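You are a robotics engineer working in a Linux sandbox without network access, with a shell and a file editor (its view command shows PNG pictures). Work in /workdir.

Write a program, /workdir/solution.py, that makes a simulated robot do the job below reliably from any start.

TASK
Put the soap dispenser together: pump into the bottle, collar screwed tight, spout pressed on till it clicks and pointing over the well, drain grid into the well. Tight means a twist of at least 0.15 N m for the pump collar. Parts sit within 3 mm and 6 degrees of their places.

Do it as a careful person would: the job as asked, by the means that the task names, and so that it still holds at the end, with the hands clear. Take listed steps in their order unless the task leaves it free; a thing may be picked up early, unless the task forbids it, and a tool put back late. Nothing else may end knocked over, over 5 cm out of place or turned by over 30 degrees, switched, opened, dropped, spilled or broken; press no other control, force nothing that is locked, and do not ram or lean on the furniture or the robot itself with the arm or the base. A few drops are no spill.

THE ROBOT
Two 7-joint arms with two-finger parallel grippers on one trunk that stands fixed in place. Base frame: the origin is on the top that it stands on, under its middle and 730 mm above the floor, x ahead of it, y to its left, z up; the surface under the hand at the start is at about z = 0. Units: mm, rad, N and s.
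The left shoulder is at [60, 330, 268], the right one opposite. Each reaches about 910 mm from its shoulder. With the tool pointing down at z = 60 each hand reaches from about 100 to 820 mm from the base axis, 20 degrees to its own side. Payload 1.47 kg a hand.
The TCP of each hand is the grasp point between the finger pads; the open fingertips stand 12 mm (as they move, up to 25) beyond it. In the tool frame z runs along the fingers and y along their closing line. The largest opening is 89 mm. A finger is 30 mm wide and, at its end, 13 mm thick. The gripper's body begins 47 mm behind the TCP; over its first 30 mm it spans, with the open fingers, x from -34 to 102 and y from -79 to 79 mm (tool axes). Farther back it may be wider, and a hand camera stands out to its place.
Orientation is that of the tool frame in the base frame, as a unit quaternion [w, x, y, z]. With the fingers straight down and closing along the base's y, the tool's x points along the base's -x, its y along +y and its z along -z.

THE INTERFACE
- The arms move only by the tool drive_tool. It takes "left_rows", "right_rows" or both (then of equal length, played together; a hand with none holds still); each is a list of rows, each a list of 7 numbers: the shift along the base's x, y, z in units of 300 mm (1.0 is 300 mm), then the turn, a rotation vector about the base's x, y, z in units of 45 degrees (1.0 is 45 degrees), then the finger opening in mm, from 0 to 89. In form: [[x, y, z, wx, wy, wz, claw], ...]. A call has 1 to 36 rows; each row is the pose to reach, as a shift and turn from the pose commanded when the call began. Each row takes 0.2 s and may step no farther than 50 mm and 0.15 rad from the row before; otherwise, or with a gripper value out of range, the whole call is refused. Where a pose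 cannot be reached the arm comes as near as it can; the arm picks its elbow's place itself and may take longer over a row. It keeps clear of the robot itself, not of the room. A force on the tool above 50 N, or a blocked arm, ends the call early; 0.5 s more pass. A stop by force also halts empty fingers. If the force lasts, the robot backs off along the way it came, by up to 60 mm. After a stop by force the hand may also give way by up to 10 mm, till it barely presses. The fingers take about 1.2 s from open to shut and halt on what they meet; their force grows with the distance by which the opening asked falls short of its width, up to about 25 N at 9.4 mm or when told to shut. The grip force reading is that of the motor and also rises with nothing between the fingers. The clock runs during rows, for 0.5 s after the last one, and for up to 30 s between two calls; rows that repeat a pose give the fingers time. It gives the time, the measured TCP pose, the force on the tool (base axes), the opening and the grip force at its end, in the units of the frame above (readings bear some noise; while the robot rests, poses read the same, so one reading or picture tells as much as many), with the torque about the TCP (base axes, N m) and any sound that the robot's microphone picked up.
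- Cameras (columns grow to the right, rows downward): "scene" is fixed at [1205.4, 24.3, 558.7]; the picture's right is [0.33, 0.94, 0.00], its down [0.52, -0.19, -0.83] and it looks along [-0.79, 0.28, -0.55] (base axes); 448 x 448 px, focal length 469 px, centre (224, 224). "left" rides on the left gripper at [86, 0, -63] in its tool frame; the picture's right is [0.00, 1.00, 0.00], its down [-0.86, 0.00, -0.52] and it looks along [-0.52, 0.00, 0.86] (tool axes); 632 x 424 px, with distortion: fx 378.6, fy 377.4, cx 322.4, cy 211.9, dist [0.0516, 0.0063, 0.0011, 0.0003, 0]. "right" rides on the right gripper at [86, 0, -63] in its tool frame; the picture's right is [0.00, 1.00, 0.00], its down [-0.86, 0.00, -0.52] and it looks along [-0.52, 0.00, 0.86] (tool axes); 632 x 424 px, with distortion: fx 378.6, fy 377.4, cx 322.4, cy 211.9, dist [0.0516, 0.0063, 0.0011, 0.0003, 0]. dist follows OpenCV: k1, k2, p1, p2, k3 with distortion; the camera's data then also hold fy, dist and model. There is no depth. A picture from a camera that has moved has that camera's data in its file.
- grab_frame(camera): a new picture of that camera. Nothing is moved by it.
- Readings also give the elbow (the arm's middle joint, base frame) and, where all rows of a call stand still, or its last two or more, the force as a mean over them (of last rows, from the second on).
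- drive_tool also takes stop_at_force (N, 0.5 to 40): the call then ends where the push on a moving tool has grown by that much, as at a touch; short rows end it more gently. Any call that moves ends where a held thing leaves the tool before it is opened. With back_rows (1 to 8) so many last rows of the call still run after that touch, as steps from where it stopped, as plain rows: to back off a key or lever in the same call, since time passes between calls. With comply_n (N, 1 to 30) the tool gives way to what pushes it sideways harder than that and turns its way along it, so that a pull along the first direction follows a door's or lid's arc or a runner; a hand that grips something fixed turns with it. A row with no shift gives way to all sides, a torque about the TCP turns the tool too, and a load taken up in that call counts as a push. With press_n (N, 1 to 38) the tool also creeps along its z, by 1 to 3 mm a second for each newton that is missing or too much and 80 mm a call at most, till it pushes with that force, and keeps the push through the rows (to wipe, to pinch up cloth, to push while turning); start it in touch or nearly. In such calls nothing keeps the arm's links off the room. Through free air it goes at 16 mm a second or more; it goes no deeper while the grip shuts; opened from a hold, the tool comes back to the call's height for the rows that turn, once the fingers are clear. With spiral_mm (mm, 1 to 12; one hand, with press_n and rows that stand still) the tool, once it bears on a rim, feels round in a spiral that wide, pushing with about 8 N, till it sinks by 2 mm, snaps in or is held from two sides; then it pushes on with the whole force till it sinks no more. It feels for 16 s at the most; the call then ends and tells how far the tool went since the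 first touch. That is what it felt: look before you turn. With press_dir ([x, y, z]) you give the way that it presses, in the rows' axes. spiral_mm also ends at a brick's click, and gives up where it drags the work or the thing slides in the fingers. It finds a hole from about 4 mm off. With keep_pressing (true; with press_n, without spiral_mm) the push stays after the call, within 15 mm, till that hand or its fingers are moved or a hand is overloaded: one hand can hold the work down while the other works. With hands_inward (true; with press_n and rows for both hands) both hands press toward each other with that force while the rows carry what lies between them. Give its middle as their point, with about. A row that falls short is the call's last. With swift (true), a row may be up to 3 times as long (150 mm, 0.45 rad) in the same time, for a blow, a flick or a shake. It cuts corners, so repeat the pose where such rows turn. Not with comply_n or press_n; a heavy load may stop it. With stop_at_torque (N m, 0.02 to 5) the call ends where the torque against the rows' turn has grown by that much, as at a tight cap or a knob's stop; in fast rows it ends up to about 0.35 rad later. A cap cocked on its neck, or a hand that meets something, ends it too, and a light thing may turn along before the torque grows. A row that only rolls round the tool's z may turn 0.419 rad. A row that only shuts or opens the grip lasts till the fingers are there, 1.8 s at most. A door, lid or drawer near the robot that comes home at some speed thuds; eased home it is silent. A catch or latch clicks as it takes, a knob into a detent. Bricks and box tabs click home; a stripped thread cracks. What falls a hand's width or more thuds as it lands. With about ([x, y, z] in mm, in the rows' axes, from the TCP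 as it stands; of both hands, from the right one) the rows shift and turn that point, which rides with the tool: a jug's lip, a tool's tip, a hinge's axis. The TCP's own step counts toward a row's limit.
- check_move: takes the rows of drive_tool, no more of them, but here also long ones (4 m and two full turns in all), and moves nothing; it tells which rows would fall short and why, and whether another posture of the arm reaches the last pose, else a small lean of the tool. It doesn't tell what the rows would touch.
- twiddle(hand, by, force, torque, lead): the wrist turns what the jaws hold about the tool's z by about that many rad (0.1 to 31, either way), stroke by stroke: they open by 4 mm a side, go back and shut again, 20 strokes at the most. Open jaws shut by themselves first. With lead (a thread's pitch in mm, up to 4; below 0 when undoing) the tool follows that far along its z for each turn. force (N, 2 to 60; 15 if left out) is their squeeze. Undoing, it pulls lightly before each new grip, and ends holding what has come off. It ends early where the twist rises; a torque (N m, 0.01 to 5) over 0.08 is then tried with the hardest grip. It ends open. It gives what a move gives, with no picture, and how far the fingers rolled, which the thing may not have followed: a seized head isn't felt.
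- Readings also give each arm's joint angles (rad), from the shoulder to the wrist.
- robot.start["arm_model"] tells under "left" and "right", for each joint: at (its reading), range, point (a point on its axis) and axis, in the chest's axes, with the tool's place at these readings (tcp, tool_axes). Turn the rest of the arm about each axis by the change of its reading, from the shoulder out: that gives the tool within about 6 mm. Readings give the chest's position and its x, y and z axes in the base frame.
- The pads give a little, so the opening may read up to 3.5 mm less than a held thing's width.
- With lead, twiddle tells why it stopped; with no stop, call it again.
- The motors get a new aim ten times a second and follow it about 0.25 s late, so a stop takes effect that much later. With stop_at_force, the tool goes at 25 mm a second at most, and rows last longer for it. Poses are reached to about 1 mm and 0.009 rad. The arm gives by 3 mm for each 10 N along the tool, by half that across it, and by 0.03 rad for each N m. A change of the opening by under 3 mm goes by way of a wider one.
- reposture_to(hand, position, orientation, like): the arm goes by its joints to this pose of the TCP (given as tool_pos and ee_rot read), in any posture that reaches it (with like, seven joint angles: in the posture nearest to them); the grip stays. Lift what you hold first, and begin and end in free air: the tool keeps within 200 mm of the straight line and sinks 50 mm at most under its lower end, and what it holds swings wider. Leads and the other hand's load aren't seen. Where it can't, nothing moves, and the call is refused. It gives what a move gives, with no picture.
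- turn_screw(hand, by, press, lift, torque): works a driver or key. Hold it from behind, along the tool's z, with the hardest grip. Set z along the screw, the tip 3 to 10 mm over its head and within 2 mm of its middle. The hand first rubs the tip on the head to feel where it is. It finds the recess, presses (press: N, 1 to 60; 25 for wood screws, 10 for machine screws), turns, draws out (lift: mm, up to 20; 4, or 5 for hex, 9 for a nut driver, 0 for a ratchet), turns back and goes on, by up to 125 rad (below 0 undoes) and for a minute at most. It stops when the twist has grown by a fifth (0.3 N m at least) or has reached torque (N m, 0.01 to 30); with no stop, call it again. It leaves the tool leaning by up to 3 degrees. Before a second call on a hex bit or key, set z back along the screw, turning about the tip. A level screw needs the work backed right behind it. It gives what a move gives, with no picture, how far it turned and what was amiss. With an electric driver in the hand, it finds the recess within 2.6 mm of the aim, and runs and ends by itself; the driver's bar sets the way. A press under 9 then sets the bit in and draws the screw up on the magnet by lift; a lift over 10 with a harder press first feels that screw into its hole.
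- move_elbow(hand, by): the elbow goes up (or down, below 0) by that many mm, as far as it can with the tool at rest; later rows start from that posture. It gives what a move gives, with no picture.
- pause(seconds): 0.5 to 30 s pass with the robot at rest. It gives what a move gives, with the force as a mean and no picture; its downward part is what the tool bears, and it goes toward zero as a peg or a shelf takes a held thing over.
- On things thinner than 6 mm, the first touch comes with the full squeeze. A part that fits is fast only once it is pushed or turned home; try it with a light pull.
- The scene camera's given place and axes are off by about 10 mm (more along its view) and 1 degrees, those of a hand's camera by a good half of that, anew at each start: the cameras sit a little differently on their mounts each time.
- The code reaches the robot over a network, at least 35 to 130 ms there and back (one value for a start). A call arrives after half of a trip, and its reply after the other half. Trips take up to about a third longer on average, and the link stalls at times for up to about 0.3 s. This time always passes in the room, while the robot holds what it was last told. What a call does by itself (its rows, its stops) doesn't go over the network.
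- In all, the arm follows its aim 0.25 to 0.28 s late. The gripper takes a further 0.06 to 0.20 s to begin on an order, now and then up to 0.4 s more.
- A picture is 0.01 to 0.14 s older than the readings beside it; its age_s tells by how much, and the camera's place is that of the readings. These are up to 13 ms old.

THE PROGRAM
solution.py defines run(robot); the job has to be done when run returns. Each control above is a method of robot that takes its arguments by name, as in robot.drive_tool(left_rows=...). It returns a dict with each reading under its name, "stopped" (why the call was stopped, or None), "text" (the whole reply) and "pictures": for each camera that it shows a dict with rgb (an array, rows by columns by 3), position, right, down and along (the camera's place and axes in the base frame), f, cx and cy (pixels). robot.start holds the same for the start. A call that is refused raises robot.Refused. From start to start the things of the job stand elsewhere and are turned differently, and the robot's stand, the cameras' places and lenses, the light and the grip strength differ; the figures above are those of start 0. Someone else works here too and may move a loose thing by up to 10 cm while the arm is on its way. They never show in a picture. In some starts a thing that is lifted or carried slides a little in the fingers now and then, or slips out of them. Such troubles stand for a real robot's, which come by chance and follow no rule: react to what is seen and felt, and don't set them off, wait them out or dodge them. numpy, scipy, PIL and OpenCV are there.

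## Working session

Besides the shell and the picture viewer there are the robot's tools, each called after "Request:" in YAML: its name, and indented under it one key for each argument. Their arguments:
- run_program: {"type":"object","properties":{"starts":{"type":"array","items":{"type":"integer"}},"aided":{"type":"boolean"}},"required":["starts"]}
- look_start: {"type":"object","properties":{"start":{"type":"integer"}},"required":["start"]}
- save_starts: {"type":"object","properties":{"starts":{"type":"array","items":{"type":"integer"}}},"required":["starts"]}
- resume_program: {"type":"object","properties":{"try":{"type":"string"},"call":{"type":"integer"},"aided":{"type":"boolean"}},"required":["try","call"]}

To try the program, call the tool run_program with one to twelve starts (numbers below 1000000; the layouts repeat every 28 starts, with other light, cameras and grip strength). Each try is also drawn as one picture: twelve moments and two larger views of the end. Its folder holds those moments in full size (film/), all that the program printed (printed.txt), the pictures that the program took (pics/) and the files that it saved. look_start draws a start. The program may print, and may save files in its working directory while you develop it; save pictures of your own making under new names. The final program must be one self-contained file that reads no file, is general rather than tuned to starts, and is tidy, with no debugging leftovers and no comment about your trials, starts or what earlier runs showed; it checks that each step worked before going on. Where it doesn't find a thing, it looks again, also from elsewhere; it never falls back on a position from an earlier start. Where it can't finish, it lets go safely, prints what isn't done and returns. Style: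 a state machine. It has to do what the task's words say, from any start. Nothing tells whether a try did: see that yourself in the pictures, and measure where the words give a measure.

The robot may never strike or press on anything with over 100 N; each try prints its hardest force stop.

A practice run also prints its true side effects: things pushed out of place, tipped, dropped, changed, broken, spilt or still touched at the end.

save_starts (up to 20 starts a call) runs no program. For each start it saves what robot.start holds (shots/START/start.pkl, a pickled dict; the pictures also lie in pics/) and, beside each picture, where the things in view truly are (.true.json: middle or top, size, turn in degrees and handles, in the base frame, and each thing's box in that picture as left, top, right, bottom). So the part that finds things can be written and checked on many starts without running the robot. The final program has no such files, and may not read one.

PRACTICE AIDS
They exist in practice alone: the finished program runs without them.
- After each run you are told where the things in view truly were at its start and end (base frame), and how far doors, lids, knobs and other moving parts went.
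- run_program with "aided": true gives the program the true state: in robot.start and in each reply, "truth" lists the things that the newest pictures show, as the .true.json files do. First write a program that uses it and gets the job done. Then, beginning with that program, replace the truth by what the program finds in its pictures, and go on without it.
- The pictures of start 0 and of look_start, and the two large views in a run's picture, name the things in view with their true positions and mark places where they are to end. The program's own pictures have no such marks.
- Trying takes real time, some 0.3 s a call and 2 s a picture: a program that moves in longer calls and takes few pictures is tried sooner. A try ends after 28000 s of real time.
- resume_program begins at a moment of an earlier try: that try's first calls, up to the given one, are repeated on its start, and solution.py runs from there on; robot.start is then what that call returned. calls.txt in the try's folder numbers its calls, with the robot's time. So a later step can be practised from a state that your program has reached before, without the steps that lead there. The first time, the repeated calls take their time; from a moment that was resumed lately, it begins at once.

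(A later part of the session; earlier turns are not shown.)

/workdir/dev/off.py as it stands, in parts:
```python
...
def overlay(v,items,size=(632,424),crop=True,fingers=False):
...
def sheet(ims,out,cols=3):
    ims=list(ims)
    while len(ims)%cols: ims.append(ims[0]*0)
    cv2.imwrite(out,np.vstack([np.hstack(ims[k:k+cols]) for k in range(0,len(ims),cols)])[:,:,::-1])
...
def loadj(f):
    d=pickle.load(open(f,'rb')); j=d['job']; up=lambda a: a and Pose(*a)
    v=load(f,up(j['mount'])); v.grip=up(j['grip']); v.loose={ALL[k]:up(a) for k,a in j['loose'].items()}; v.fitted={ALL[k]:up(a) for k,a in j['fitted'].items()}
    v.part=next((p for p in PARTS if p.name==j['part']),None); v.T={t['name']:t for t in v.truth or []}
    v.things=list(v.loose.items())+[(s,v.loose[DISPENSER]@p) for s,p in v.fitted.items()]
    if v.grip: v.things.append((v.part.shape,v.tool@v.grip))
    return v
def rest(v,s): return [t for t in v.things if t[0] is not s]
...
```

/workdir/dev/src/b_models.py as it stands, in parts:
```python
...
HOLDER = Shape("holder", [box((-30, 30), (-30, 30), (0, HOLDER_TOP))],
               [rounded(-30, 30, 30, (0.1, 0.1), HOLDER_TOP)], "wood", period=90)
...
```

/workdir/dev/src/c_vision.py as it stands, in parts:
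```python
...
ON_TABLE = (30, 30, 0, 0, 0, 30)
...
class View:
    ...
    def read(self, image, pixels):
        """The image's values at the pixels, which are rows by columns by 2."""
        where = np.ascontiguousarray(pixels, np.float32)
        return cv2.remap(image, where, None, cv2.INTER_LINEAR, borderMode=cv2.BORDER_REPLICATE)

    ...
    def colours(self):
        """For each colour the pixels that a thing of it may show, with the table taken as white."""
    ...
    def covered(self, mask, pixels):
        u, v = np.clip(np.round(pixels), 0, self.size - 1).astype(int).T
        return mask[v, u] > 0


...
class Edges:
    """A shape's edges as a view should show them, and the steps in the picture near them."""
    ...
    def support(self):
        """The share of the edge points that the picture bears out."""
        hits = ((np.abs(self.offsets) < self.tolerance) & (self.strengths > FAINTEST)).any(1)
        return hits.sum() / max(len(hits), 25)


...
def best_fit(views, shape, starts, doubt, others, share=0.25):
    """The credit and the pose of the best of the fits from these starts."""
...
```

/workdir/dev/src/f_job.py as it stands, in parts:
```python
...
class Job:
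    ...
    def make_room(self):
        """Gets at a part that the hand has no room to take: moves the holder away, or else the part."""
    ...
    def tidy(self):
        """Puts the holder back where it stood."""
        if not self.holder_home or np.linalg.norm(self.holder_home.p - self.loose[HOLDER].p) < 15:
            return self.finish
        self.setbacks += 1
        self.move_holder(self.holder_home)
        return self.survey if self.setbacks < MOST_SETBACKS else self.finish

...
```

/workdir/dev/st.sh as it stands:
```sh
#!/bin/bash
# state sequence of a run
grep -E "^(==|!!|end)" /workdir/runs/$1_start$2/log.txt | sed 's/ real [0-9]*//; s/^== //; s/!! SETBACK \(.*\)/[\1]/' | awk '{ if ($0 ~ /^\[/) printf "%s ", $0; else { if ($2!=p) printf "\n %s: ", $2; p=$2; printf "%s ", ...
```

```bash
cd /workdir; cat dev/src/c_vision.py
```

```text
# ---------------------------------------------------------------------------- pictures

ON_TABLE = (30, 30, 0, 0, 0, 30)
ANYHOW = (20, 20, 8, 12, 12, 20)
MOUNT_DOUBT = (6, 6, 8, 0.6, 0.6, 0.6)
FAINTEST = 2.5      # the least step in colour that counts as an edge
CELL = 8
CELL_XS = np.arange(400, 900, CELL)
CELLS = box(CELL_XS, np.arange(-250, 750, CELL), [0])


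def grown(mask, pixels):
    return cv2.dilate(mask, np.ones((2 * pixels + 1, 2 * pixels + 1), np.uint8))


class View:
    """A picture of the hand camera, with the camera's and the tool's place."""

    def __init__(self, picture, tool, gap, mount):
        self.rgb = cv2.GaussianBlur(np.asarray(picture["rgb"], np.float32), (0, 0), 0.7)
        self.size = np.array(self.rgb.shape[1::-1])
        axes = np.array([picture["right"], picture["down"], picture["along"]], float).T
        self.given = Pose(picture["position"], Rotation.from_matrix(axes).as_matrix())
        self.focal = np.array([picture["f"], picture.get("fy", picture["f"])])
        self.centre = np.array([picture["cx"], picture["cy"]])
        self.lens = np.array(picture.get("dist", np.zeros(5)), float)
        self.tool, self.gap = tool, gap
        self.remount(mount)

    def remount(self, mount):
        self.eye = self.given @ mount
        self.aim = self.eye.p - self.eye.R[:, 2] * self.eye.p[2] / self.eye.R[2, 2]     # on the table
        self.fingers = self.silhouette([self.tool @ box(*b) for b in finger_boxes(self.gap)])

    def pixels(self, local):
        """Pixels of points given in the camera's frame."""
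        x, y = np.clip(local[:, :2] / np.maximum(local[:, 2:], 1.0), -2.5, 2.5).T
        k1, k2, p1, p2, _ = self.lens
        r = x * x + y * y
        gain = 1 + k1 * r + k2 * r * r
        bent = np.c_[x * gain + 2 * p1 * x * y + p2 * (r + 2 * x * x),
                     y * gain + 2 * p2 * x * y + p1 * (r + 2 * y * y)]
        return bent * self.focal + self.centre

    def project(self, points):
        return self.pixels(self.eye.inv() @ points)

    def inside(self, pixels, margin=0):
        return ((pixels >= margin) & (pixels <= self.size - 1 - margin)).all(-1)

    def read(self, image, pixels):
        """The image's values at the pixels, which are rows by columns by 2."""
        where = np.ascontiguousarray(pixels, np.float32)
        return cv2.remap(image, where, None, cv2.INTER_LINEAR, borderMode=cv2.BORDER_REPLICATE)

    def silhouette(self, solids):
        mask = np.zeros(self.rgb.shape[:2], np.uint8)
        for solid in solids:
            corners = np.round(self.project(solid) * 8).astype(np.int32)
            cv2.fillConvexPoly(mask, cv2.convexHull(corners), 1, shift=3)
        return mask

    def hues(self):
        """The picture with strong colours and weak shading, in which a dark thing stands out from its shadow."""
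        grey = self.rgb.mean(2, keepdims=True)
        return 4 * (self.rgb - grey) + grey / 4

    def colours(self):
        """For each colour the pixels that a thing of it may show, with the table taken as white."""
        grey = self.rgb.mean(2)
        low, high = np.percentile(grey, [55, 90])
        white = np.median(self.rgb[(grey >= low) & (grey <= high)], axis=0)
        red, green, blue = np.moveaxis(self.rgb / white, 2, 0)
        light = (red + green + blue) / 3
        warm, yellow = (red - green) / (light + 0.1), (green - blue) / (light + 0.1)
        plain = (np.abs(warm) < 0.07) & (np.abs(yellow) < 0.1)
        masks = {"teal": (warm < -0.06) & (yellow > -0.1), "wood": (warm > 0.1) & (yellow > 0.12),
                 "black": plain & (light < 0.5), "pale": plain & (light > 0.5), "metal": plain & (light > 0.3)}
        return {colour: mask.astype(np.uint8) for colour, mask in masks.items()}

    def table(self):
        """The part of the picture that the smooth, pale table top spans."""
        grey = self.rgb.mean(2)
        grain = cv2.blur(np.abs(cv2.blur(grey, (3, 3)) - cv2.blur(grey, (7, 7))), (11, 11))
        pale = self.colours["pale"] > 0
        smooth = pale & (grain < 2 * np.percentile(grain[pale], 25))
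        patches, _ = cv2.findContours(smooth.astype(np.uint8), cv2.RETR_EXTERNAL, cv2.CHAIN_APPROX_SIMPLE)
        patches = [patch for patch in patches if cv2.contourArea(patch) > 2500]
        mask = np.zeros(grey.shape, np.uint8)
        if patches:
            cv2.fillConvexPoly(mask, cv2.convexHull(np.vstack(patches)), 1)
        return grown(mask, 14)

    def bare(self):
        """Where the picture shows the table with nothing on it."""
        grey = cv2.GaussianBlur(self.rgb.mean(2), (0, 0), 1.2)
        rough = cv2.morphologyEx(grey, cv2.MORPH_GRADIENT, np.ones((3, 3), np.uint8)) > 9
        return self.colours["pale"] & self.table & (1 - grown(rough.astype(np.uint8) | self.fingers, 4))

    def covered(self, mask, pixels):
        u, v = np.clip(np.round(pixels), 0, self.size - 1).astype(int).T
        return mask[v, u] > 0


def along_loop(points, pixels, spacing):
    """Evenly spaced points on a closed line, and the line's normals in the picture."""
    steps = np.roll(pixels, -1, 0) - pixels
    lengths = np.linalg.norm(steps, axis=1) + 1e-9
    ends = np.r_[0, np.cumsum(lengths)]
    marks = np.arange(spacing / 2, ends[-1], spacing)
    side = np.searchsorted(ends, marks) - 1
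    share = ((marks - ends[side]) / lengths[side])[:, None]
    spots = points[side] * (1 - share) + np.roll(points, -1, 0)[side] * share
    return spots, steps[side, ::-1] * [1, -1] / lengths[side, None]


def model_edges(shape, project, eye, spacing):
    """Points on the outlines and creases that are seen from the eye, in the shape's frame."""
    found = []
    for solid in shape.outlined:
        pixels = project(solid)
        hull = cv2.convexHull(pixels.astype(np.float32), returnPoints=False)[:, 0]
        found.append(along_loop(solid[hull], pixels[hull], spacing))
    outline_count = sum(len(points) for points, _ in found)
    found += [along_loop(crease, project(crease), spacing) for crease in shape.creases]
    points, normals = (np.vstack(column) for column in zip(*found))
    outline = np.arange(len(points)) < outline_count
    seen = ~shape.hides(points, eye)
    return points[seen], normals[seen], outline[seen]


class Edges:
    """A shape's edges as a view should show them, and the steps in the picture near them."""

    def __init__(self, view, shape, pose, others, reach):
        self.view = view
        eye = view.eye.p
        points, normals, outline = model_edges(
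            shape, lambda p: view.project(pose @ p), pose.inv() @ eye, spacing=3)
        placed = pose @ points
        pixels = view.project(placed)
        outmost = outline & ~view.covered(view.silhouette([pose @ s for s in shape.outlined]), pixels + 2.5 * normals)
        wanted = outmost | ~outline | (shape.colour != "teal")
        for other, where in others:
            if np.linalg.norm(where.p - pose.p) < 260:
                wanted[wanted] = ~other.hides(where.inv() @ placed[wanted], where.inv() @ eye, -0.5)
        usable = wanted & view.inside(pixels, 4) & ~view.covered(grown(view.fingers, 3), pixels)
        self.tolerance = max(1.2, 0.55 * view.focal[0] / np.linalg.norm(pose @ shape.middle - eye))
        self.share_in_view = usable.sum() / max(wanted.sum(), 1)
        self.points, self.normals, self.pixels = points[usable], normals[usable], pixels[usable]
        self.just_inside = (pixels - 3 * normals)[usable & outmost]
        if usable.any():
            self.offsets, self.strengths = self.steps(view.hues if shape.colour == "teal" else view.rgb, reach)
        else:
            self.offsets = self.strengths = np.zeros((0, 3))

    def steps(self, image, reach):
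        """The three clearest steps in colour across each edge point; the even slope of a shadow does not count."""
        offsets = np.arange(-reach - 1.0, reach + 1.1, 0.5)
        line = self.pixels[:, None] + offsets[None, :, None] * self.normals[:, None]
        sideways = self.normals[:, None, ::-1] * [1, -1]
        profile = sum(self.view.read(image, line + k * sideways) for k in range(-2, 3)) / 5
        slope = np.linalg.norm(profile[:, 2:] - profile[:, :-2], axis=2)
        before, here, after = slope[:, :-2], slope[:, 1:-1], slope[:, 2:]
        peaks = np.where((here > before) & (here >= after), here - slope.min(1, keepdims=True), 0)
        exact = offsets[2:-2] + 0.25 * (before - after) / np.minimum(before - 2 * here + after, -1e-6)
        best = np.argsort(-peaks, axis=1)[:, :3]
        return np.take_along_axis(exact, best, 1), np.take_along_axis(peaks, best, 1)

    def shift(self, pose, eye):
        """How far each edge point moves across its edge with the shape and the camera so placed."""
        pixels = self.view.pixels(eye.inv() @ pose @ self.points)
        return ((pixels - self.pixels) * self.normals).sum(1)

    def match(self, shift, scale):
        """Each point's distance from its likeliest step, and the trust in that."""
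        misses = self.offsets - shift[:, None]
        trust = self.strengths ** 2 / (self.strengths ** 2 + FAINTEST ** 2) / (1 + (misses / scale) ** 2)
        best = (trust * self.strengths ** 0.2).argmax(1)[:, None]
        return np.take_along_axis(misses, best, 1)[:, 0], np.take_along_axis(trust, best, 1)[:, 0]

    def support(self):
        """The share of the edge points that the picture bears out."""
        hits = ((np.abs(self.offsets) < self.tolerance) & (self.strengths > FAINTEST)).any(1)
        return hits.sum() / max(len(hits), 25)


def fit(views, shape, pose, doubt, others=(), reaches=(7, 4, 2), closing=None, mount=None):
    """Moves the shape until its edges lie on those of the pictures.

    doubt is how far it may be off along and about the axes (0 holds it): those of the base or,
    given the fingers' closing line, y along that and z along the shape's own. With a mount the
    camera's seat on the hand is fitted too. Gives the pose and the mount.
    """
    doubts = np.r_[doubt, MOUNT_DOUBT if mount else np.zeros(6)].astype(float)
    free = np.nonzero(doubts)[0]
    axes = np.eye(3)
    if closing is not None:
        across = np.cross(closing, pose.R[:, 2])
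        axes = np.c_[across, np.cross(pose.R[:, 2], across), pose.R[:, 2]]
    axes = np.kron(np.eye(2), axes)

    def placed(values):
        seat = mount and mount.nudged(values[6:])
        return pose.nudged(axes @ values[:6]), seat

    def shifts(edges, values):
        where, seat = placed(values)
        return [e.shift(where, e.view.given @ seat if seat else e.view.eye) for e in edges]

    values = np.zeros(12)
    for reach in reaches:
        edges = [Edges(view, shape, placed(values)[0], others, reach) for view in views]
        now = np.concatenate(shifts(edges, values))
        slopes = np.array([np.concatenate(shifts(edges, values + 0.01 * np.eye(12)[k])) - now
                           for k in free]).T / 0.01
        for scale in reach * np.array([0.6, 0.45, 0.35, 0.25]):
            matches = [e.match(s, scale) for e, s in zip(edges, shifts(edges, values))]
            misses, trust = (np.concatenate(column) for column in zip(*matches))
            weighted = slopes.T * trust / max(scale, 1.0) ** 2
            stiffness = 1 / doubts[free] ** 2
            values[free] += np.linalg.solve(weighted @ slopes + np.diag(stiffness),
                                            weighted @ misses - stiffness * values[free])
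        if mount:
            for view in views:
                view.remount(placed(values)[1])
    return placed(values)


def credit(view, shape, pose, others=(), share=0.25):
    """How well the view shows the shape at that pose, from 0 to 1; that share of it has to be in view."""
    edges = Edges(view, shape, pose, others, 3)
    colour = view.covered(view.colours[shape.colour], edges.just_inside).sum() / max(len(edges.just_inside), 1)
    return edges.support() * min(1.0, colour / 0.5) * min(1.0, edges.share_in_view / share)


def scored_fit(views, shape, start, doubt, others, share=0.25, reaches=(7, 4, 2), closing=None):
    """The credit and the pose of a fit from that start."""
    pose, _ = fit(views, shape, start, doubt, others, reaches, closing)
    return np.mean([credit(view, shape, pose, others, share) for view in views]), pose


def best_of(fits):
    return max(fits, key=first_of, default=(0.0, None))


def best_fit(views, shape, starts, doubt, others, share=0.25):
    """The credit and the pose of the best of the fits from these starts."""
    def tried(start, reaches=(7, 4, 2)):
        return scored_fit(views, shape, start, doubt, others, share, reaches)

    if not starts:
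        return 0.0, None
    score, pose = best_of(map(tried, starts))
    if score < 0.9:
        score, pose = best_of([(score, pose), tried(starts[0], (2, 2, 2)), tried(starts[0], (14, 8, 4, 2))])
    return best_of([(score, pose)] + [tried(pose @ alike, (2, 1.5)) for alike in shape.alikes])


def overlaps(shape, pose, others):
    """Whether the thing, so placed, would reach into the table or into one of the others."""
    points = pose @ shape.cloud
    return points[:, 2].min() < -3 or any(
        min(other.height(where.inv() @ points).min(), shape.height(pose.inv() @ where @ other.cloud).min()) < -3
        for other, where in others if np.linalg.norm(where.p - pose.p) < 260)


def fit_askew(views, shape, starts, others):
    """Like best_fit, for a thing that may lean anyhow on the others, though not reach into them."""
    def tried(start):
        score, pose = scored_fit(views, shape, start, ANYHOW, others, reaches=(14, 8, 4, 2))
        return score - 0.25 * overlaps(shape, pose, others), pose

    fits = list(map(tried, starts))
    for count in (3, 2, 1):
        fits.sort(key=first_of, reverse=True)
        fits += [tried(pose.nudged(np.r_[0, 0, 0, way * axis]))
                 for _, pose in fits[:count] for axis in np.eye(3) for way in (-10, 10)]
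    return best_of(fits)


def fit_in_hand(view, shape, known, others):
    """The credit and the pose of a held part: the known pose, unless it has clearly slid, swung or rolled."""
    pads, closing = view.tool @ (0, 0, pad_middle(view.gap)), view.tool.R[:, 1]
    rolls = bool(shape.period)

    def held(pose):
        return touches_pads(view.tool.inv() @ pose @ shape.cloud, view.gap)

    def slid(start, reaches=(14, 7, 4, 2)):
        score, pose = scored_fit([view], shape, start, (4, 1, 4, 0.5, 8, 4 * rolls), others, 0.25, reaches, closing)
        return held(pose) * score - 0.002 * np.linalg.norm(known.step_to(pose)), pose

    kept = scored_fit([view], shape, known, (0.2, 0.2, 0.2, 0.1, 0.2, 0.2 * rolls), others, closing=closing)
    if kept[0] > 0.78:
        return kept
    starts = [Pose(pads + view.tool.R[:, 0] * aside, spin(swing * closing)) @ known.shifted(-pads - drop * UP)
              for aside in (0, -7, 7) for drop in (0, 6, 12, 18) for swing in (0, -12, 12, -25, 25, -40, 40, -55, 55)]
    starts += [known @ Pose(R=turn("z", yaw)) for yaw in (-12, -6, 6, 12) if shape is SPOUT]
    moved = best_of([slid(start) for start in starts if held(start)]
                    + [slid(known.shifted(-drop * UP), (5, 3, 2)) for drop in range(0, 19, 2)])
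    moved = best_of([moved] + [slid(moved[1] @ alike, (2, 1.5)) for alike in shape.alikes])
    return moved if moved[0] > kept[0] + 0.12 else kept


def direction_maps(view, allowed, xs, ys, z):
    """For eight directions, where the picture laid out on the plane at z has an edge across it."""
    cell = xs[1] - xs[0]
    plane = np.stack(np.broadcast_arrays(xs[None, :], ys[:, None], z), axis=-1)
    pixels = view.project(plane.reshape(-1, 3)).reshape(len(ys), len(xs), 2)
    blur = 0.4 * cell * view.focal[0] / max(view.eye.p[2] - z, 50)
    flat = view.read(cv2.GaussianBlur(view.rgb, (0, 0), blur), pixels)
    slope = (cv2.Sobel(flat, -1, 1, 0) + 1j * cv2.Sobel(flat, -1, 0, 1)) / 4
    tensor = (slope ** 2).sum(2)
    field = tensor / (np.abs(tensor) + 14.0 ** 2) * view.read(allowed, pixels) * view.inside(pixels, 2)
    answers = [np.maximum((field * np.exp(-1j * np.pi * k / 4)).real, 0).astype(np.float32) for k in range(8)]
    maps = np.array([cv2.blur(cv2.dilate(answer ** 2, np.ones((2, 2))), (2, 2), anchor=(0, 0)) for answer in answers])
    return maps - 0.7 * maps.mean(0)


def candidates(view, shape, rest, centre, span, others, count=5):
    """The likeliest poses of a shape that rests so, within span (x, y) of the centre."""
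    extent = np.linalg.norm((rest @ shape.corners)[:, :2], axis=1).max()
    cell = np.clip(extent / 36, 1.5, 3.0)
    margin = int(extent / cell) + 2
    xs, ys = (c + cell * np.arange(-int(s / cell) - margin, int(s / cell) + margin + 1) for c, s in zip(centre, span))

    def from_above(points):
        points = rest @ points
        return points[:, :2] * 400 / (400 - points[:, 2:])

    points, normals, _ = model_edges(shape, from_above, rest.inv() @ (400 * UP), spacing=cell)
    chosen = np.linspace(0, len(points) - 1, 90).astype(int)
    points, across = rest @ points[chosen], np.degrees(np.arctan2(*normals[chosen].T[::-1]))
    levels = np.round(points[:, 2] / 6)
    taken = view.silhouette([where @ solid for other, where in others for solid in other.solids]) | view.fingers
    allowed = grown(view.colours[shape.colour], 3) & (1 - grown(taken, 3))
    if shape.colour not in ("teal", "wood"):
        allowed &= view.table
    maps = {level: direction_maps(view, allowed.astype(np.float32), xs, ys, points[levels == level, 2].mean())
            for level in set(levels)}
    period = shape.period if abs(rest.R[2, 2]) > 0.999 else 360
    rows, columns = len(ys) - 2 * margin, len(xs) - 2 * margin
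    best, best_yaw = np.zeros((2, rows, columns), np.float32)
    for yaw in np.arange(0, max(period, 1), 5):
        score = np.zeros_like(best)
        cells = np.round((points @ turn("z", yaw).T)[:, :2] / cell).astype(int) + margin
        for (i, j), level, direction in zip(cells, levels, np.round((across + yaw) / 22.5).astype(int) % 8):
            score += maps[level][direction, j:j + rows, i:i + columns]
        best_yaw[score > best] = yaw
        best = np.maximum(best, score)
    peaks = np.argwhere((best == cv2.dilate(best, np.ones((7, 7)))) & (best > 0.08 * len(points)))
    peaks = sorted(peaks, key=lambda peak: -best[tuple(peak)])[:count]
    return [Pose((xs[i + margin], ys[j + margin], 0), turn("z", best_yaw[j, i])) @ rest for j, i in peaks]


def bare_cells(view):
    """Which cells of the table's map the view shows with nothing on them."""
    pixels = view.project(CELLS)
    return view.inside(pixels) & view.covered(view.bare, pixels)


def free_spots(bare, cloud):
    """Places on the table that have room round them: it was seen bare, and none of the cloud is there now."""
    free = bare & (cKDTree(cloud[:, :2]).query(CELLS[:, :2])[0] > CELL)
    free = cv2.morphologyEx(free.reshape(len(CELL_XS), -1).astype(np.uint8), cv2.MORPH_CLOSE, np.ones((3, 3)))
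    room = cv2.distanceTransform(np.pad(free, 1), cv2.DIST_L2, 5)[1:-1, 1:-1].ravel() * CELL
    return CELLS[room > min(65, 0.9 * room.max())]
```

```bash
cd /workdir; dev/st.sh 039 2050; dev/st.sh 039 2051; dev/st.sh 039 2052; grep -n -i "holder" runs/039_start2050/log.txt | cut -c1-200 | head -40
```

```text
 pump: prepare calibrate survey pick carry align insert release inspect 
 collar: survey pick make_room [the holder is not where it was] recover survey pick make_room [the holder is not where it was] recover survey pick carry align insert release inspect screw inspect 
 spout: survey pick carry align insert release inspect 
 grid: survey pick carry align insert release inspect 
 : tidy finish end 

 pump: prepare calibrate survey pick carry align insert release inspect [the pump does not sit right] pick carry align insert release inspect 
 collar: survey pick carry align insert release inspect screw inspect 
 spout: survey pick carry align insert release inspect 
 grid: survey pick carry align insert release inspect 
 : tidy finish end 

 pump: prepare calibrate survey pick carry align insert release inspect 
 collar: survey pick carry align insert release inspect screw inspect 
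 spout: survey pick carry [the arm was stopped: the held thing left the tool] recover survey search pick make_room [room had to be made for taking the spout] recover survey search pick lay_down [the spout was laid down to be taken anew] recover survey search pick carry align insert release inspect [the spout does not sit right] pick carry align insert release inspect 
 grid: survey pick carry align insert release inspect 
 : tidy survey tidy finish end 
30:    found holder [657.82  87.71   0.  ] yaw 9.3 tilt 0.0  TRUE [657.  88.] z[0.0, 96.0] yaw 99.0 tilt 0
80:    found holder [657.77  87.84   0.  ] yaw 9.4 tilt 0.0  TRUE [657.  88.] z[0.0, 96.0] yaw 99.0 tilt 0
86:    fit holder credit 0.89 [657.09  87.94   0.  ] yaw 9.1 tilt 0.0  TRUE [657.  88.] z[0.0, 96.0] yaw 99.0 tilt 0
89:    fit holder credit 0.44 [656.28  88.08   0.  ] yaw 8.8 tilt 0.0  TRUE [657.  88.] z[0.0, 96.0] yaw 99.0 tilt 0
90:    fit holder credit 0.53 [655.6  86.8   0. ] yaw 9.5 tilt 0.0  TRUE [657.  88.] z[0.0, 96.0] yaw 99.0 tilt 0
91:!! SETBACK the holder is not where it was
109:    found holder [657.64  87.87   0.  ] yaw 9.4 tilt 0.0  TRUE [657.  88.] z[0.0, 96.0] yaw 99.0 tilt 0
115:    fit holder credit 0.89 [657.05  87.89   0.  ] yaw 9.0 tilt 0.0  TRUE [657.  88.] z[0.0, 96.0] yaw 99.0 tilt 0
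118:    fit holder credit 0.42 [657.07  88.03   0.  ] yaw 7.8 tilt 0.0  TRUE [657.  88.] z[0.0, 96.0] yaw 99.0 tilt 0
119:    fit holder credit 0.43 [656.3   87.12   0.  ] yaw 9.1 tilt 0.0  TRUE [657.  88.] z[0.0, 96.0] yaw 99.0 tilt 0
120:!! SETBACK the holder is not where it was
138:    found holder [657.76  87.91   0.  ] yaw 9.4 tilt 0.0  TRUE [657.  88.] z[0.0, 96.0] yaw 99.0 tilt 0
211:    found holder [657.49  88.3    0.  ] yaw 9.4 tilt 0.0  TRUE [657.  88.] z[0.0, 96.0] yaw 99.0 tilt 0
262:    found holder [657.7   87.76   0.  ] yaw 9.4 tilt 0.0  TRUE [657.  88.] z[0.0, 96.0] yaw 99.0 tilt 0
```

```bash
cd /workdir; cat dev/off.py; cat dev/debug.py | head -120
```

```text
import sys,glob,pickle,time,json,os
os.environ.setdefault('OMP_NUM_THREADS','1')
src=''.join(open(f).read() for f in sorted(glob.glob('/workdir/dev/src/[a-y]_*.py')))
exec(compile(src,'sol','exec'))
np.set_printoptions(precision=2,suppress=True,linewidth=200)
def qmat(q): return Rotation.from_quat([q[1],q[2],q[3],q[0]]).as_matrix()
M4=Pose().nudged(np.r_[-3.6,-3.2,3.0,np.degrees([-7.9e-3,-7.3e-3,-3.5e-3])])
def load(f,mount=M4):
    p=pickle.load(open(f,'rb'))
    if 'pictures' in p: rep=p; p=p['pictures']['left']
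    else: rep=p['rep']
    v=View(p,Pose(rep['left_tool_pos'],qmat(rep['left_ee_rot'])),rep['left_finger_gap'],mount); v.raw=p['rgb']; v.truth=p.get('truth'); v.name=f; return v
def V(r,*ns): return [load(f'runs/{r}_start4/{n}.pkl') for n in ns]
def P(x,y,yaw,z=0): return Pose((x,y,z),turn('z',yaw))
def overlay(v,items,size=(632,424),crop=True,fingers=False):
    es=[Edges(v,s,p,o,3) for s,p,o in items]
    q=np.vstack([e.pixels for e in es]) if es else np.zeros((0,2))
    if crop and len(q): lo=q.min(0)-12; hi=q.max(0)+12; Z=min(size[0]/(hi-lo)[0],size[1]/(hi-lo)[1])
    else: lo=np.zeros(2); Z=size[0]/632
    A=np.array([[Z,0,-lo[0]*Z],[0,Z,-lo[1]*Z]])
    im=cv2.warpAffine(v.raw,A,size,flags=cv2.INTER_CUBIC)
    for e in es:
        hit=((np.abs(e.offsets)<e.tolerance)&(e.strengths>FAINTEST)).any(1)
        for p,h in zip(e.pixels,hit): cv2.circle(im,tuple(np.round((p-lo)*Z).astype(int).tolist()),1,(0,255,0) if h else (255,0,0),-1)
    if fingers:
        m=cv2.warpAffine(v.fingers*255,A,size)>127
        cs,_=cv2.findContours(m.astype(np.uint8),cv2.RETR_LIST,cv2.CHAIN_APPROX_NONE); cv2.drawContours(im,cs,-1,(255,255,0),1)
    cv2.putText(im,'/'.join(v.name.split('/')[-2:])+' '+' '.join('%.2f'%e.support() for e in es),(3,12),0,.42,(255,255,0),1)
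    return im
def sheet(ims,out,cols=3):
    ims=list(ims)
    while len(ims)%cols: ims.append(ims[0]*0)
    cv2.imwrite(out,np.vstack([np.hstack(ims[k:k+cols]) for k in range(0,len(ims),cols)])[:,:,::-1])
def cal13(s):
    a=pickle.load(open('dev/cal13.pkl','rb'))[s]; return Pose(a[0],a[1]),Pose(a[2],a[3])
NAMES={'soap dispenser':DISPENSER,'pump holder':HOLDER,'pump collar':COLLAR,'pump spout':SPOUT,'drain grid':GRID}
def tpose(t):
    q=P(*t['centre'][:2],t['yaw'],t['foot_top_z'][0])
    return q@Pose((-22.5,0,0)) if t['name']=='pump spout' else q
def layout(s):
    T={}
    for c in ('scene','left','right'):
        for t in json.load(open(f'shots/{s}/pics/000_{c}.true.json'))['things']: T[t['name']]=t
    return T
def lean_of(R): return np.degrees(np.arcsin(R[2,0]))

ALL=dict(NAMES); ALL['soap pump']=PUMP; NM={v:k for k,v in ALL.items()}
def loadj(f):
    d=pickle.load(open(f,'rb')); j=d['job']; up=lambda a: a and Pose(*a)
    v=load(f,up(j['mount'])); v.grip=up(j['grip']); v.loose={ALL[k]:up(a) for k,a in j['loose'].items()}; v.fitted={ALL[k]:up(a) for k,a in j['fitted'].items()}
    v.part=next((p for p in PARTS if p.name==j['part']),None); v.T={t['name']:t for t in v.truth or []}
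    v.things=list(v.loose.items())+[(s,v.loose[DISPENSER]@p) for s,p in v.fitted.items()]
    if v.grip: v.things.append((v.part.shape,v.tool@v.grip))
    return v
def rest(v,s): return [t for t in v.things if t[0] is not s]
def g1(pat): return sorted(glob.glob(pat))[0]


# ==== practice only: logging ====
import pickle as _pk, time as _tm, traceback as _tb
np.set_printoptions(precision=2, suppress=True, linewidth=220)
_L = open('log.txt', 'w', buffering=1); _S = dict(n=0, truth={}, state='', job=None)
_TN = {'soap dispenser': DISPENSER, 'pump holder': HOLDER, 'pump collar': COLLAR, 'pump spout': SPOUT, 'drain grid': GRID, 'soap pump': PUMP}
_NM = {v: k for k, v in _TN.items()}
def _log(*a): print(*a, file=_L)
def _ps(p): return '%s yaw %.1f tilt %.1f' % (p.p, p.yaw, p.tilt) if p else None
def _tr(shape):
    t = _S['truth'].get(_NM[shape])
    if not t: return ''
    c = np.array(t['centre'][:2], float)
    if shape is SPOUT and t['tilt'] < 20: c -= 22.5 * turn('z', t['yaw'])[:2, 0]
    return ' TRUE %s z%s yaw %s tilt %s' % (c, t['foot_top_z'], t['yaw'], t['tilt'])
class _Robot:
    def __init__(s, r): s._r = r; s.start = r.start; s.Refused = r.Refused; s.k = 0
    def __getattr__(s, name):
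        f = getattr(s._r, name)
        def call(**kw):
            s.k += 1; rep = f(**kw)
            if name == 'grab_frame':
                _S['truth'] = {**(_S['truth'] if _S['state'] in ('survey', 'search', 'inspect') else {}), **{t['name']: t for t in rep.get('truth') or []}}; _S['n'] += 1; j = _S['job']
                d = dict(rep['pictures'][kw['camera']]); d['rep'] = {k: v for k, v in j.arm.reply.items() if k not in ('pictures', 'arm_model')}; d['truth'] = rep.get('truth')
                pk = lambda p: p and (p.p, p.R)
                d['job'] = dict(mount=pk(j.arm.mount), grip=pk(j.grip), loose={_NM[k]: pk(v) for k, v in j.loose.items()}, fitted={_NM[k]: pk(v) for k, v in j.fitted.items()}, part=j.todo and j.part.name, state=_S['state'])
                _S['n'] == 1 and _log(list(rep)); nm = 'v%02d_%s_%s' % (_S['n'], j.part.name if j.todo else 'end', _S['state']); _pk.dump(d, open(nm + '.pkl', 'wb')); _log('  #%d look' % s.k, nm)
            elif 'left_tool_pos' in rep:
                t = tool_pose(rep, 'left'); ex = [l for l in rep['text'].split('\n') if l and not l.startswith(('left_', 'right_', 'chest', 'time', 'stopped', 'left joints allow', 'right joints allow'))]
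                _log('  #%d %s%s t%.0f' % (s.k, name[:5], len(kw.get('left_rows', [])) or '', rep['time']), t.p, 'h%.1f l%.1f' % (heading_of(t.R), np.degrees(np.arcsin(t.R[2, 0]))), 'F', rep.get('left_mean force', rep['left_contact_force']), 'Tz', rep['left_ft_torque'][2], 'gap', rep['left_finger_gap'], rep['left_gripper_force'], 'J', np.round(rep['left_joint angles'], 1), (rep['stopped'] or '')[:70], ex or '')
            return rep
        return call
def _wrap(name, after):
    f = getattr(Job, name)
    def g(self, *a, **k):
        r = f(self, *a, **k); after(self, r, *a); return r
    setattr(Job, name, g)
_bf = best_fit
def best_fit(views, shape, *a, **k):
    r = _bf(views, shape, *a, **k)
    if _S['state'] in ('survey', 'calibrate'): _S.setdefault('det', []).append('%s %.2f' % (shape.name[:4], r[0]))
    elif _S['state'] != 'search' or len(views) > 1: _log('    fit', shape.name, 'credit %.2f' % r[0], _ps(r[1]), _tr(shape))
    return r
_fh = fit_in_hand
def fit_in_hand(view, shape, known, others):
    r = _fh(view, shape, known, others); _log('    held', shape.name, 'credit %.2f change %.1f' % (r[0], np.linalg.norm(known.step_to(r[1]))), _ps(r[1]), _tr(shape)); return r
_wrap('sits_right', lambda j, r, v, part: _log('    fitted', part.name, r, j.fitted[part.shape].p - part.seat.p, _ps(j.fitted[part.shape])))
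_wrap('note', lambda j, r, t: _log('!! SETBACK', t))
_wrap('measure_grip', lambda j, r, v: _log('    grip', j.grip.p, 'axis', j.grip.R[:, 2] * 57.3))
_ap = Arm.approach
def _approach(self, goal, **k):
    _ap(self, goal, **k); _log('    approach miss', self.tool.step_to(goal))
Arm.approach = _approach
_wrap('calibrate', lambda j, r: _log('    mount', _S.pop('det'), Pose().step_to(j.arm.mount), _ps(j.dispenser), _tr(DISPENSER)))
_wrap('survey', lambda j, r: [_log('    scores', _S.pop('det'), len(j.spots()))] + [_log('    found', s.name, _ps(p), _tr(s)) for s, p in j.loose.items()])
def _state(name):
    f = getattr(Job, name)
    def g(self):
        _S['state'] = name; _log('==', name, self.part.name if self.todo else '', 'real %.0f' % (_tm.time() - _S['t0']))
        return f(self)
    setattr(Job, name, g)
import inspect as _in
for _n, _f in list(vars(Job).items()):
    if callable(_f) and _n in 'tidy align search lay_down make_room put_back retake tap prepare calibrate survey pick carry insert press release inspect screw tighten advance recover finish set_down review point regrasp unscrew give_up'.split(): _state(_n)
def run(robot):
    _S['t0'] = _tm.time(); _S['job'] = j = Job(_Robot(robot))
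    try: j.run()
    except Exception: _log(_tb.format_exc()); print(_tb.format_exc()[-600:])
    _log('end real %.0f' % (_tm.time() - _S['t0']))
```

```bash
cd /workdir; sed -n 78,92p runs/039_start2050/log.txt | cut -c1-200; cat > dev/t60.py <<'E'
exec(open('/workdir/dev/off.py').read())
fs=sorted(glob.glob('runs/039_start2050/v*make_room.pkl'))
ims=[]
for f in fs:
    v=loadj(f); h=v.loose[HOLDER]
    ims.append(overlay(v,[(HOLDER,h,rest(v,HOLDER))],crop=False,fingers=True))
    e=Edges(v,HOLDER,h,rest(v,HOLDER),3)
    col=v.covered(v.colours['wood'],e.just_inside).mean()
    print(f,e.support(),col,e.share_in_view,len(e.points))
sheet(ims,'dev/o.png',2)
E
timeout 200 python dev/t60.py
```

```text
    found collar [729.75  80.14   0.  ] yaw -8.7 tilt 0.0  TRUE [729.  80.] z[0.0, 17.0] yaw 76.0 tilt 0
    found spout [746.57 163.72   0.  ] yaw 94.6 tilt 0.0  TRUE [745.74 165.67] z[0.0, 24.0] yaw 97.0 tilt 0
    found holder [657.77  87.84   0.  ] yaw 9.4 tilt 0.0  TRUE [657.  88.] z[0.0, 96.0] yaw 99.0 tilt 0
== pick collar real 310
== make_room collar real 317
  #43 drive9 t149 [657.9  86.4 199.9] h9.6 l-0.3 F [-0.16, 0.12, 0.12] Tz -0.03 gap 71.8 0.2 J [ 0.5  0.7 -0.2  1.2  0.1  1.3  0.5]  
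  #44 drive11 t152 [657.2  87.7 155.4] h9.6 l-0.3 F [-0.05, 0.03, 0.26] Tz 0.0 gap 71.8 0.0 J [ 0.5  0.7 -0.2  1.3  0.1  1.2  0.5]  
  #45 look v17_collar_make_room
    fit holder credit 0.89 [657.09  87.94   0.  ] yaw 9.1 tilt 0.0  TRUE [657.  88.] z[0.0, 96.0] yaw 99.0 tilt 0
  #46 drive12 t156 [656.7  87.5 110.9] h9.1 l-0.3 F [0.01, -0.41, 0.15] Tz 0.02 gap 71.8 0.0 J [ 0.5  0.7 -0.2  1.4  0.1  1.1  0.5]  
  #47 look v18_collar_make_room
    fit holder credit 0.44 [656.28  88.08   0.  ] yaw 8.8 tilt 0.0  TRUE [657.  88.] z[0.0, 96.0] yaw 99.0 tilt 0
    fit holder credit 0.53 [655.6  86.8   0. ] yaw 9.5 tilt 0.0  TRUE [657.  88.] z[0.0, 96.0] yaw 99.0 tilt 0
!! SETBACK the holder is not where it was
== recover collar real 348
runs/039_start2050/v17_collar_make_room.pkl 0.5517241379310345 1.0 1.0 406
runs/039_start2050/v18_collar_make_room.pkl 0.2669172932330827 1.0 1.0 532
runs/039_start2050/v23_collar_make_room.pkl 0.5895522388059702 1.0 1.0 402
runs/039_start2050/v24_collar_make_room.pkl 0.2752808988764045 1.0 1.0 534
```

View /workdir/dev/o.png

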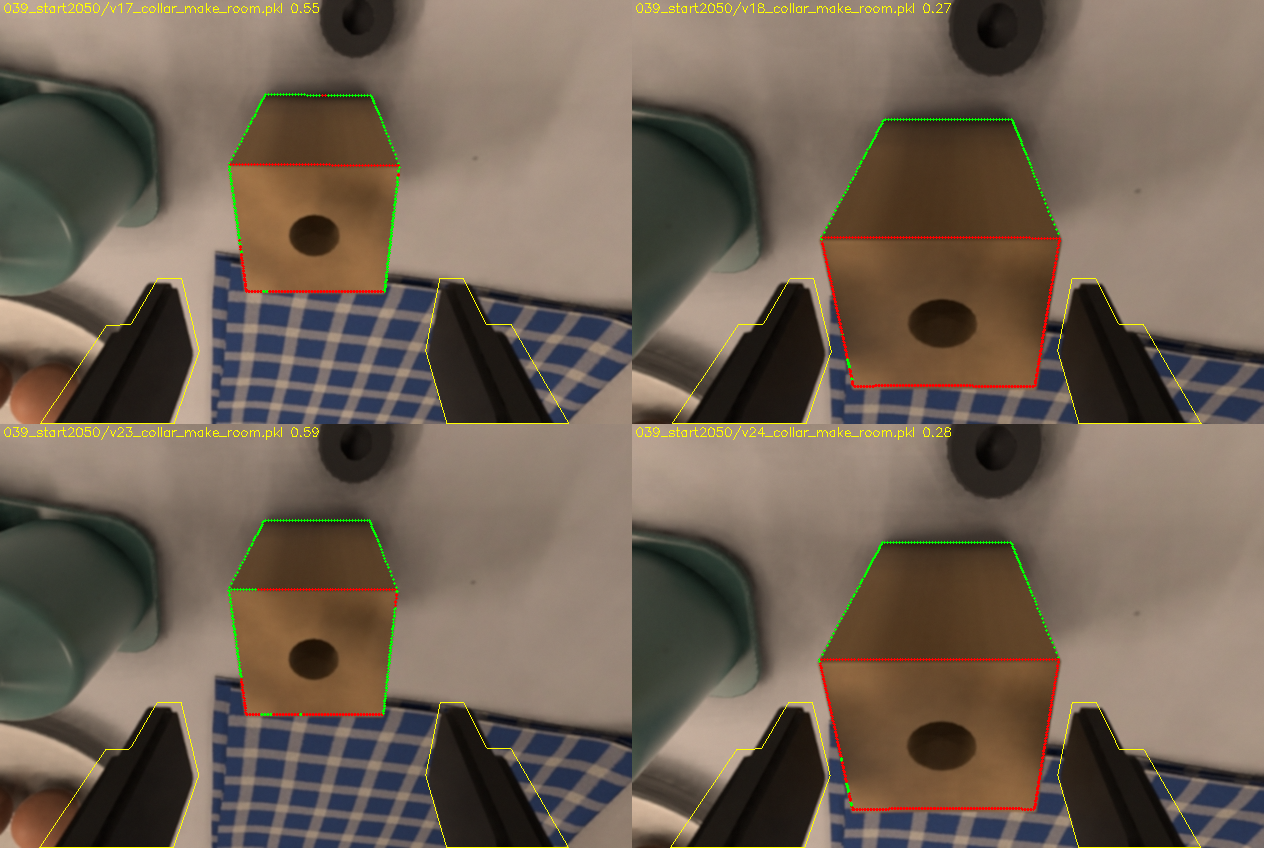

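```bash
cd /workdir; cat dev/src/b_models.py
```

```text
# ---------------------------------------------------------------------------- the things

NECK_X, NECK_TOP = -58.0, 105.0
WELL_X, WELL_FLOOR, WELL_RIM = 38.2, 8.0, 38.0
FLANGE, PUMP_LENGTH = 90.0, 133.0
HOLDER_TOP, HOLDER_WIDTH = 96.0, 60.0
DECK = 12.0
PITCH = 3.0
IN_HOLDER = Pose((0, 0, HOLDER_TOP - FLANGE))


def dispenser_shape():
    """Origin under the middle of its plate, x from the bottle to the well."""
    plate = np.vstack([rounded(-103, 103, 45, (22, 11.7), z, inset)
                       for z, inset in ((1.5, 0), (6.5, 0), (8, 1.5))])
    well = np.vstack([rounded(-21, 97.5, 40.2, (8.3, 8.3), z, inset)
                      for z, inset in ((8, 0), (WELL_RIM - 2, 0), (WELL_RIM - 0.6, 0.6), (WELL_RIM, 2))])
    bottle = lathe((38.6, 8), (38.6, 78), (37.4, 80.5), (13, 92), x=NECK_X)
    neck = lathe((13, 90), (13, NECK_TOP - 0.5), x=NECK_X)
    x, y = (well[:, :2] - (WELL_X, 0)).T
    walls = [np.vstack([well[side], box(np.add(xs, WELL_X), ys, (WELL_FLOOR, WELL_RIM))])
             for side, xs, ys in ((x > 54, (54,), (-35, 35)), (x < -54, (-54,), (-35, 35)),
                                  (y > 35, (-54, 54), (35,)), (y < -35, (-54, 54), (-35,)))]
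    return Shape("dispenser", [plate, bottle, neck, *walls], [ring(9.45, NECK_TOP, NECK_X)], "teal",
                 outlined=[plate, well, bottle, neck])


def pump_shape():
    """Origin at the foot of its tube."""
    solids = [lathe((3, 0), (3, 56)), lathe((3, 54), (8, 60), (8, FLANGE)),
              lathe((13, FLANGE), (13, FLANGE + 2)), lathe((7, FLANGE + 2), (7, 110)),
              lathe((5.5, 110), (5.5, 122)), lathe((4, 122), (4, 132), (3, PUMP_LENGTH))]
    return Shape("pump", solids, colour="pale", period=0)


def collar_shape():
    """Origin in the middle of its open side."""
    body = lathe((18, 0.5), (18, 13), (16.5, 17))
    return Shape("collar", [body], [ring(7.45, 17)], "black", period=0)


def spout_shape():
    """Origin under its head, x along the nozzle."""
    head = lathe((13, 0), (13, 22), (11.5, 24))
    solids = [head, rod((11, 0, 18), (47, 0, 18), 3.5), rod((47, 0, 18), (56.5, 0, 12.5), 3.5)]
    return Shape("spout", solids, [ring(10.7, 24)], "metal",
                 alikes=[Pose(R=turn("z", yaw)) for yaw in (-4, -2, 2, 4)])


def grid_shape():
    """Origin under its middle, x along its length."""
    rails = [box((-50.8, 50.8), (side * 25.8, side * 31.8), (0.2, DECK - 0.2)) for side in (-1, 1)]
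    deck = box((-50.7, 50.7), (-28, 28), (8.2, DECK - 0.6))
    tab = box((-2.7, 2.7), (-10.8, 10.8), (DECK, 33.8))
    slots = [rounded(x + 2.8, x + 9.2, 25.6, (0.1, 0.1), z) for x in range(-48, 48, 12) for z in (7.9, DECK)]
    return Shape("grid", [*rails, deck, tab], slots, "pale", period=180, alikes=[Pose((x, 0, 0)) for x in (-12, 12)])


DISPENSER = dispenser_shape()
HOLDER = Shape("holder", [box((-30, 30), (-30, 30), (0, HOLDER_TOP))],
               [rounded(-30, 30, 30, (0.1, 0.1), HOLDER_TOP)], "wood", period=90)
PUMP, COLLAR, SPOUT, GRID = pump_shape(), collar_shape(), spout_shape(), grid_shape()


# ---------------------------------------------------------------------------- the hand

def fingertip(gap):
    """How far the fingertips stand beyond the TCP at this opening."""
    return np.sqrt(55 ** 2 - (gap / 2 - 9) ** 2) - 30


def pad_middle(gap):
    return fingertip(gap) - 8


def touches_pads(points, gap):
    """Whether any of the points, given in the tool's frame, lies against a finger."""
    x, y, z = points.T
    return ((np.abs(x) < 16) & (np.abs(y) > gap / 2 - 2) & (z < fingertip(gap))).any()


def finger_boxes(gap):
    tip = fingertip(gap)
    boxes = []
    for side in (-1, 1):
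        inner = side * gap / 2
        boxes += [((-15, 15), (inner, inner + side * 6.5), (tip - 45, tip - 0.5)),
                  ((-14, 14), (inner, inner + side * 13), (tip - 60, tip - 16))]
    return boxes
```

```bash
cd /workdir; cat > dev/t61.py <<'E'
exec(open('/workdir/dev/off.py').read())
fs=sorted(glob.glob('runs/0[23]*/v*make_room.pkl')+glob.glob('runs/0[23]*/v*tidy.pkl'))
print(len(fs))
for f in fs:
    try: v=loadj(f)
    except Exception as e: continue
    h=v.loose[HOLDER]; o=rest(v,HOLDER)
    s0,p0=best_fit([v],HOLDER,[h],ON_TABLE,o,0.15)
    s1,p1=best_fit([v],HOLDER,[h],(30,30,1,0,0,30),o,0.15)
    print(f[5:],'z%.0f'%v.tool.p[2],'%.2f %.2f'%(s0,s1),p1.p-p0.p)
E
timeout 500 python dev/t61.py
```

```text
20
025_start2/v50_end_tidy.pkl z154 0.99 0.99 [ 0.1  -0.01  0.26]
025_start2/v51_end_tidy.pkl z110 0.98 1.00 [ 0.17 -0.01  0.25]
025_start7/v53_end_tidy.pkl z155 0.98 0.98 [-0.    0.01 -0.01]
025_start7/v54_end_tidy.pkl z110 0.97 0.99 [ 0.11 -0.24  0.3 ]
026_start26/v154_spout_make_room.pkl z154 0.97 0.97 [-0.04  0.   -0.07]
026_start26/v155_spout_make_room.pkl z110 1.00 1.00 [ 0.04 -0.    0.05]
026_start26/v38_collar_make_room.pkl z156 0.97 0.98 [-0.1   0.01 -0.16]
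026_start26/v39_collar_make_room.pkl z111 0.99 1.00 [ 0.34 -0.03  0.31]
030_start62/v17_collar_make_room.pkl z156 0.98 0.99 [0.16 0.03 0.29]
030_start62/v18_collar_make_room.pkl z111 0.97 0.98 [0.24 0.05 0.35]
030_start62/v54_end_tidy.pkl z156 0.99 0.99 [0.14 0.03 0.28]
030_start62/v55_end_tidy.pkl z111 0.98 0.99 [0.27 0.04 0.38]
039_start2050/v17_collar_make_room.pkl z155 0.89 0.99 [0.68 0.04 1.19]
039_start2050/v18_collar_make_room.pkl z111 0.44 0.98 [ 1.2  -0.25  1.45]
039_start2050/v23_collar_make_room.pkl z157 0.89 1.00 [0.71 0.03 1.32]
039_start2050/v24_collar_make_room.pkl z111 0.42 0.99 [ 0.23 -0.28  1.38]
039_start2052/v37_spout_make_room.pkl z156 0.96 1.00 [ 0.2  -0.3   0.78]
039_start2052/v38_spout_make_room.pkl z110 0.76 1.00 [ 0.52 -0.39  0.89]
039_start2052/v75_end_tidy.pkl z156 0.96 0.98 [ 0.24 -0.49  1.02]
039_start2052/v76_end_tidy.pkl z111 0.74 0.97 [-0.02 -0.9   1.09]
```

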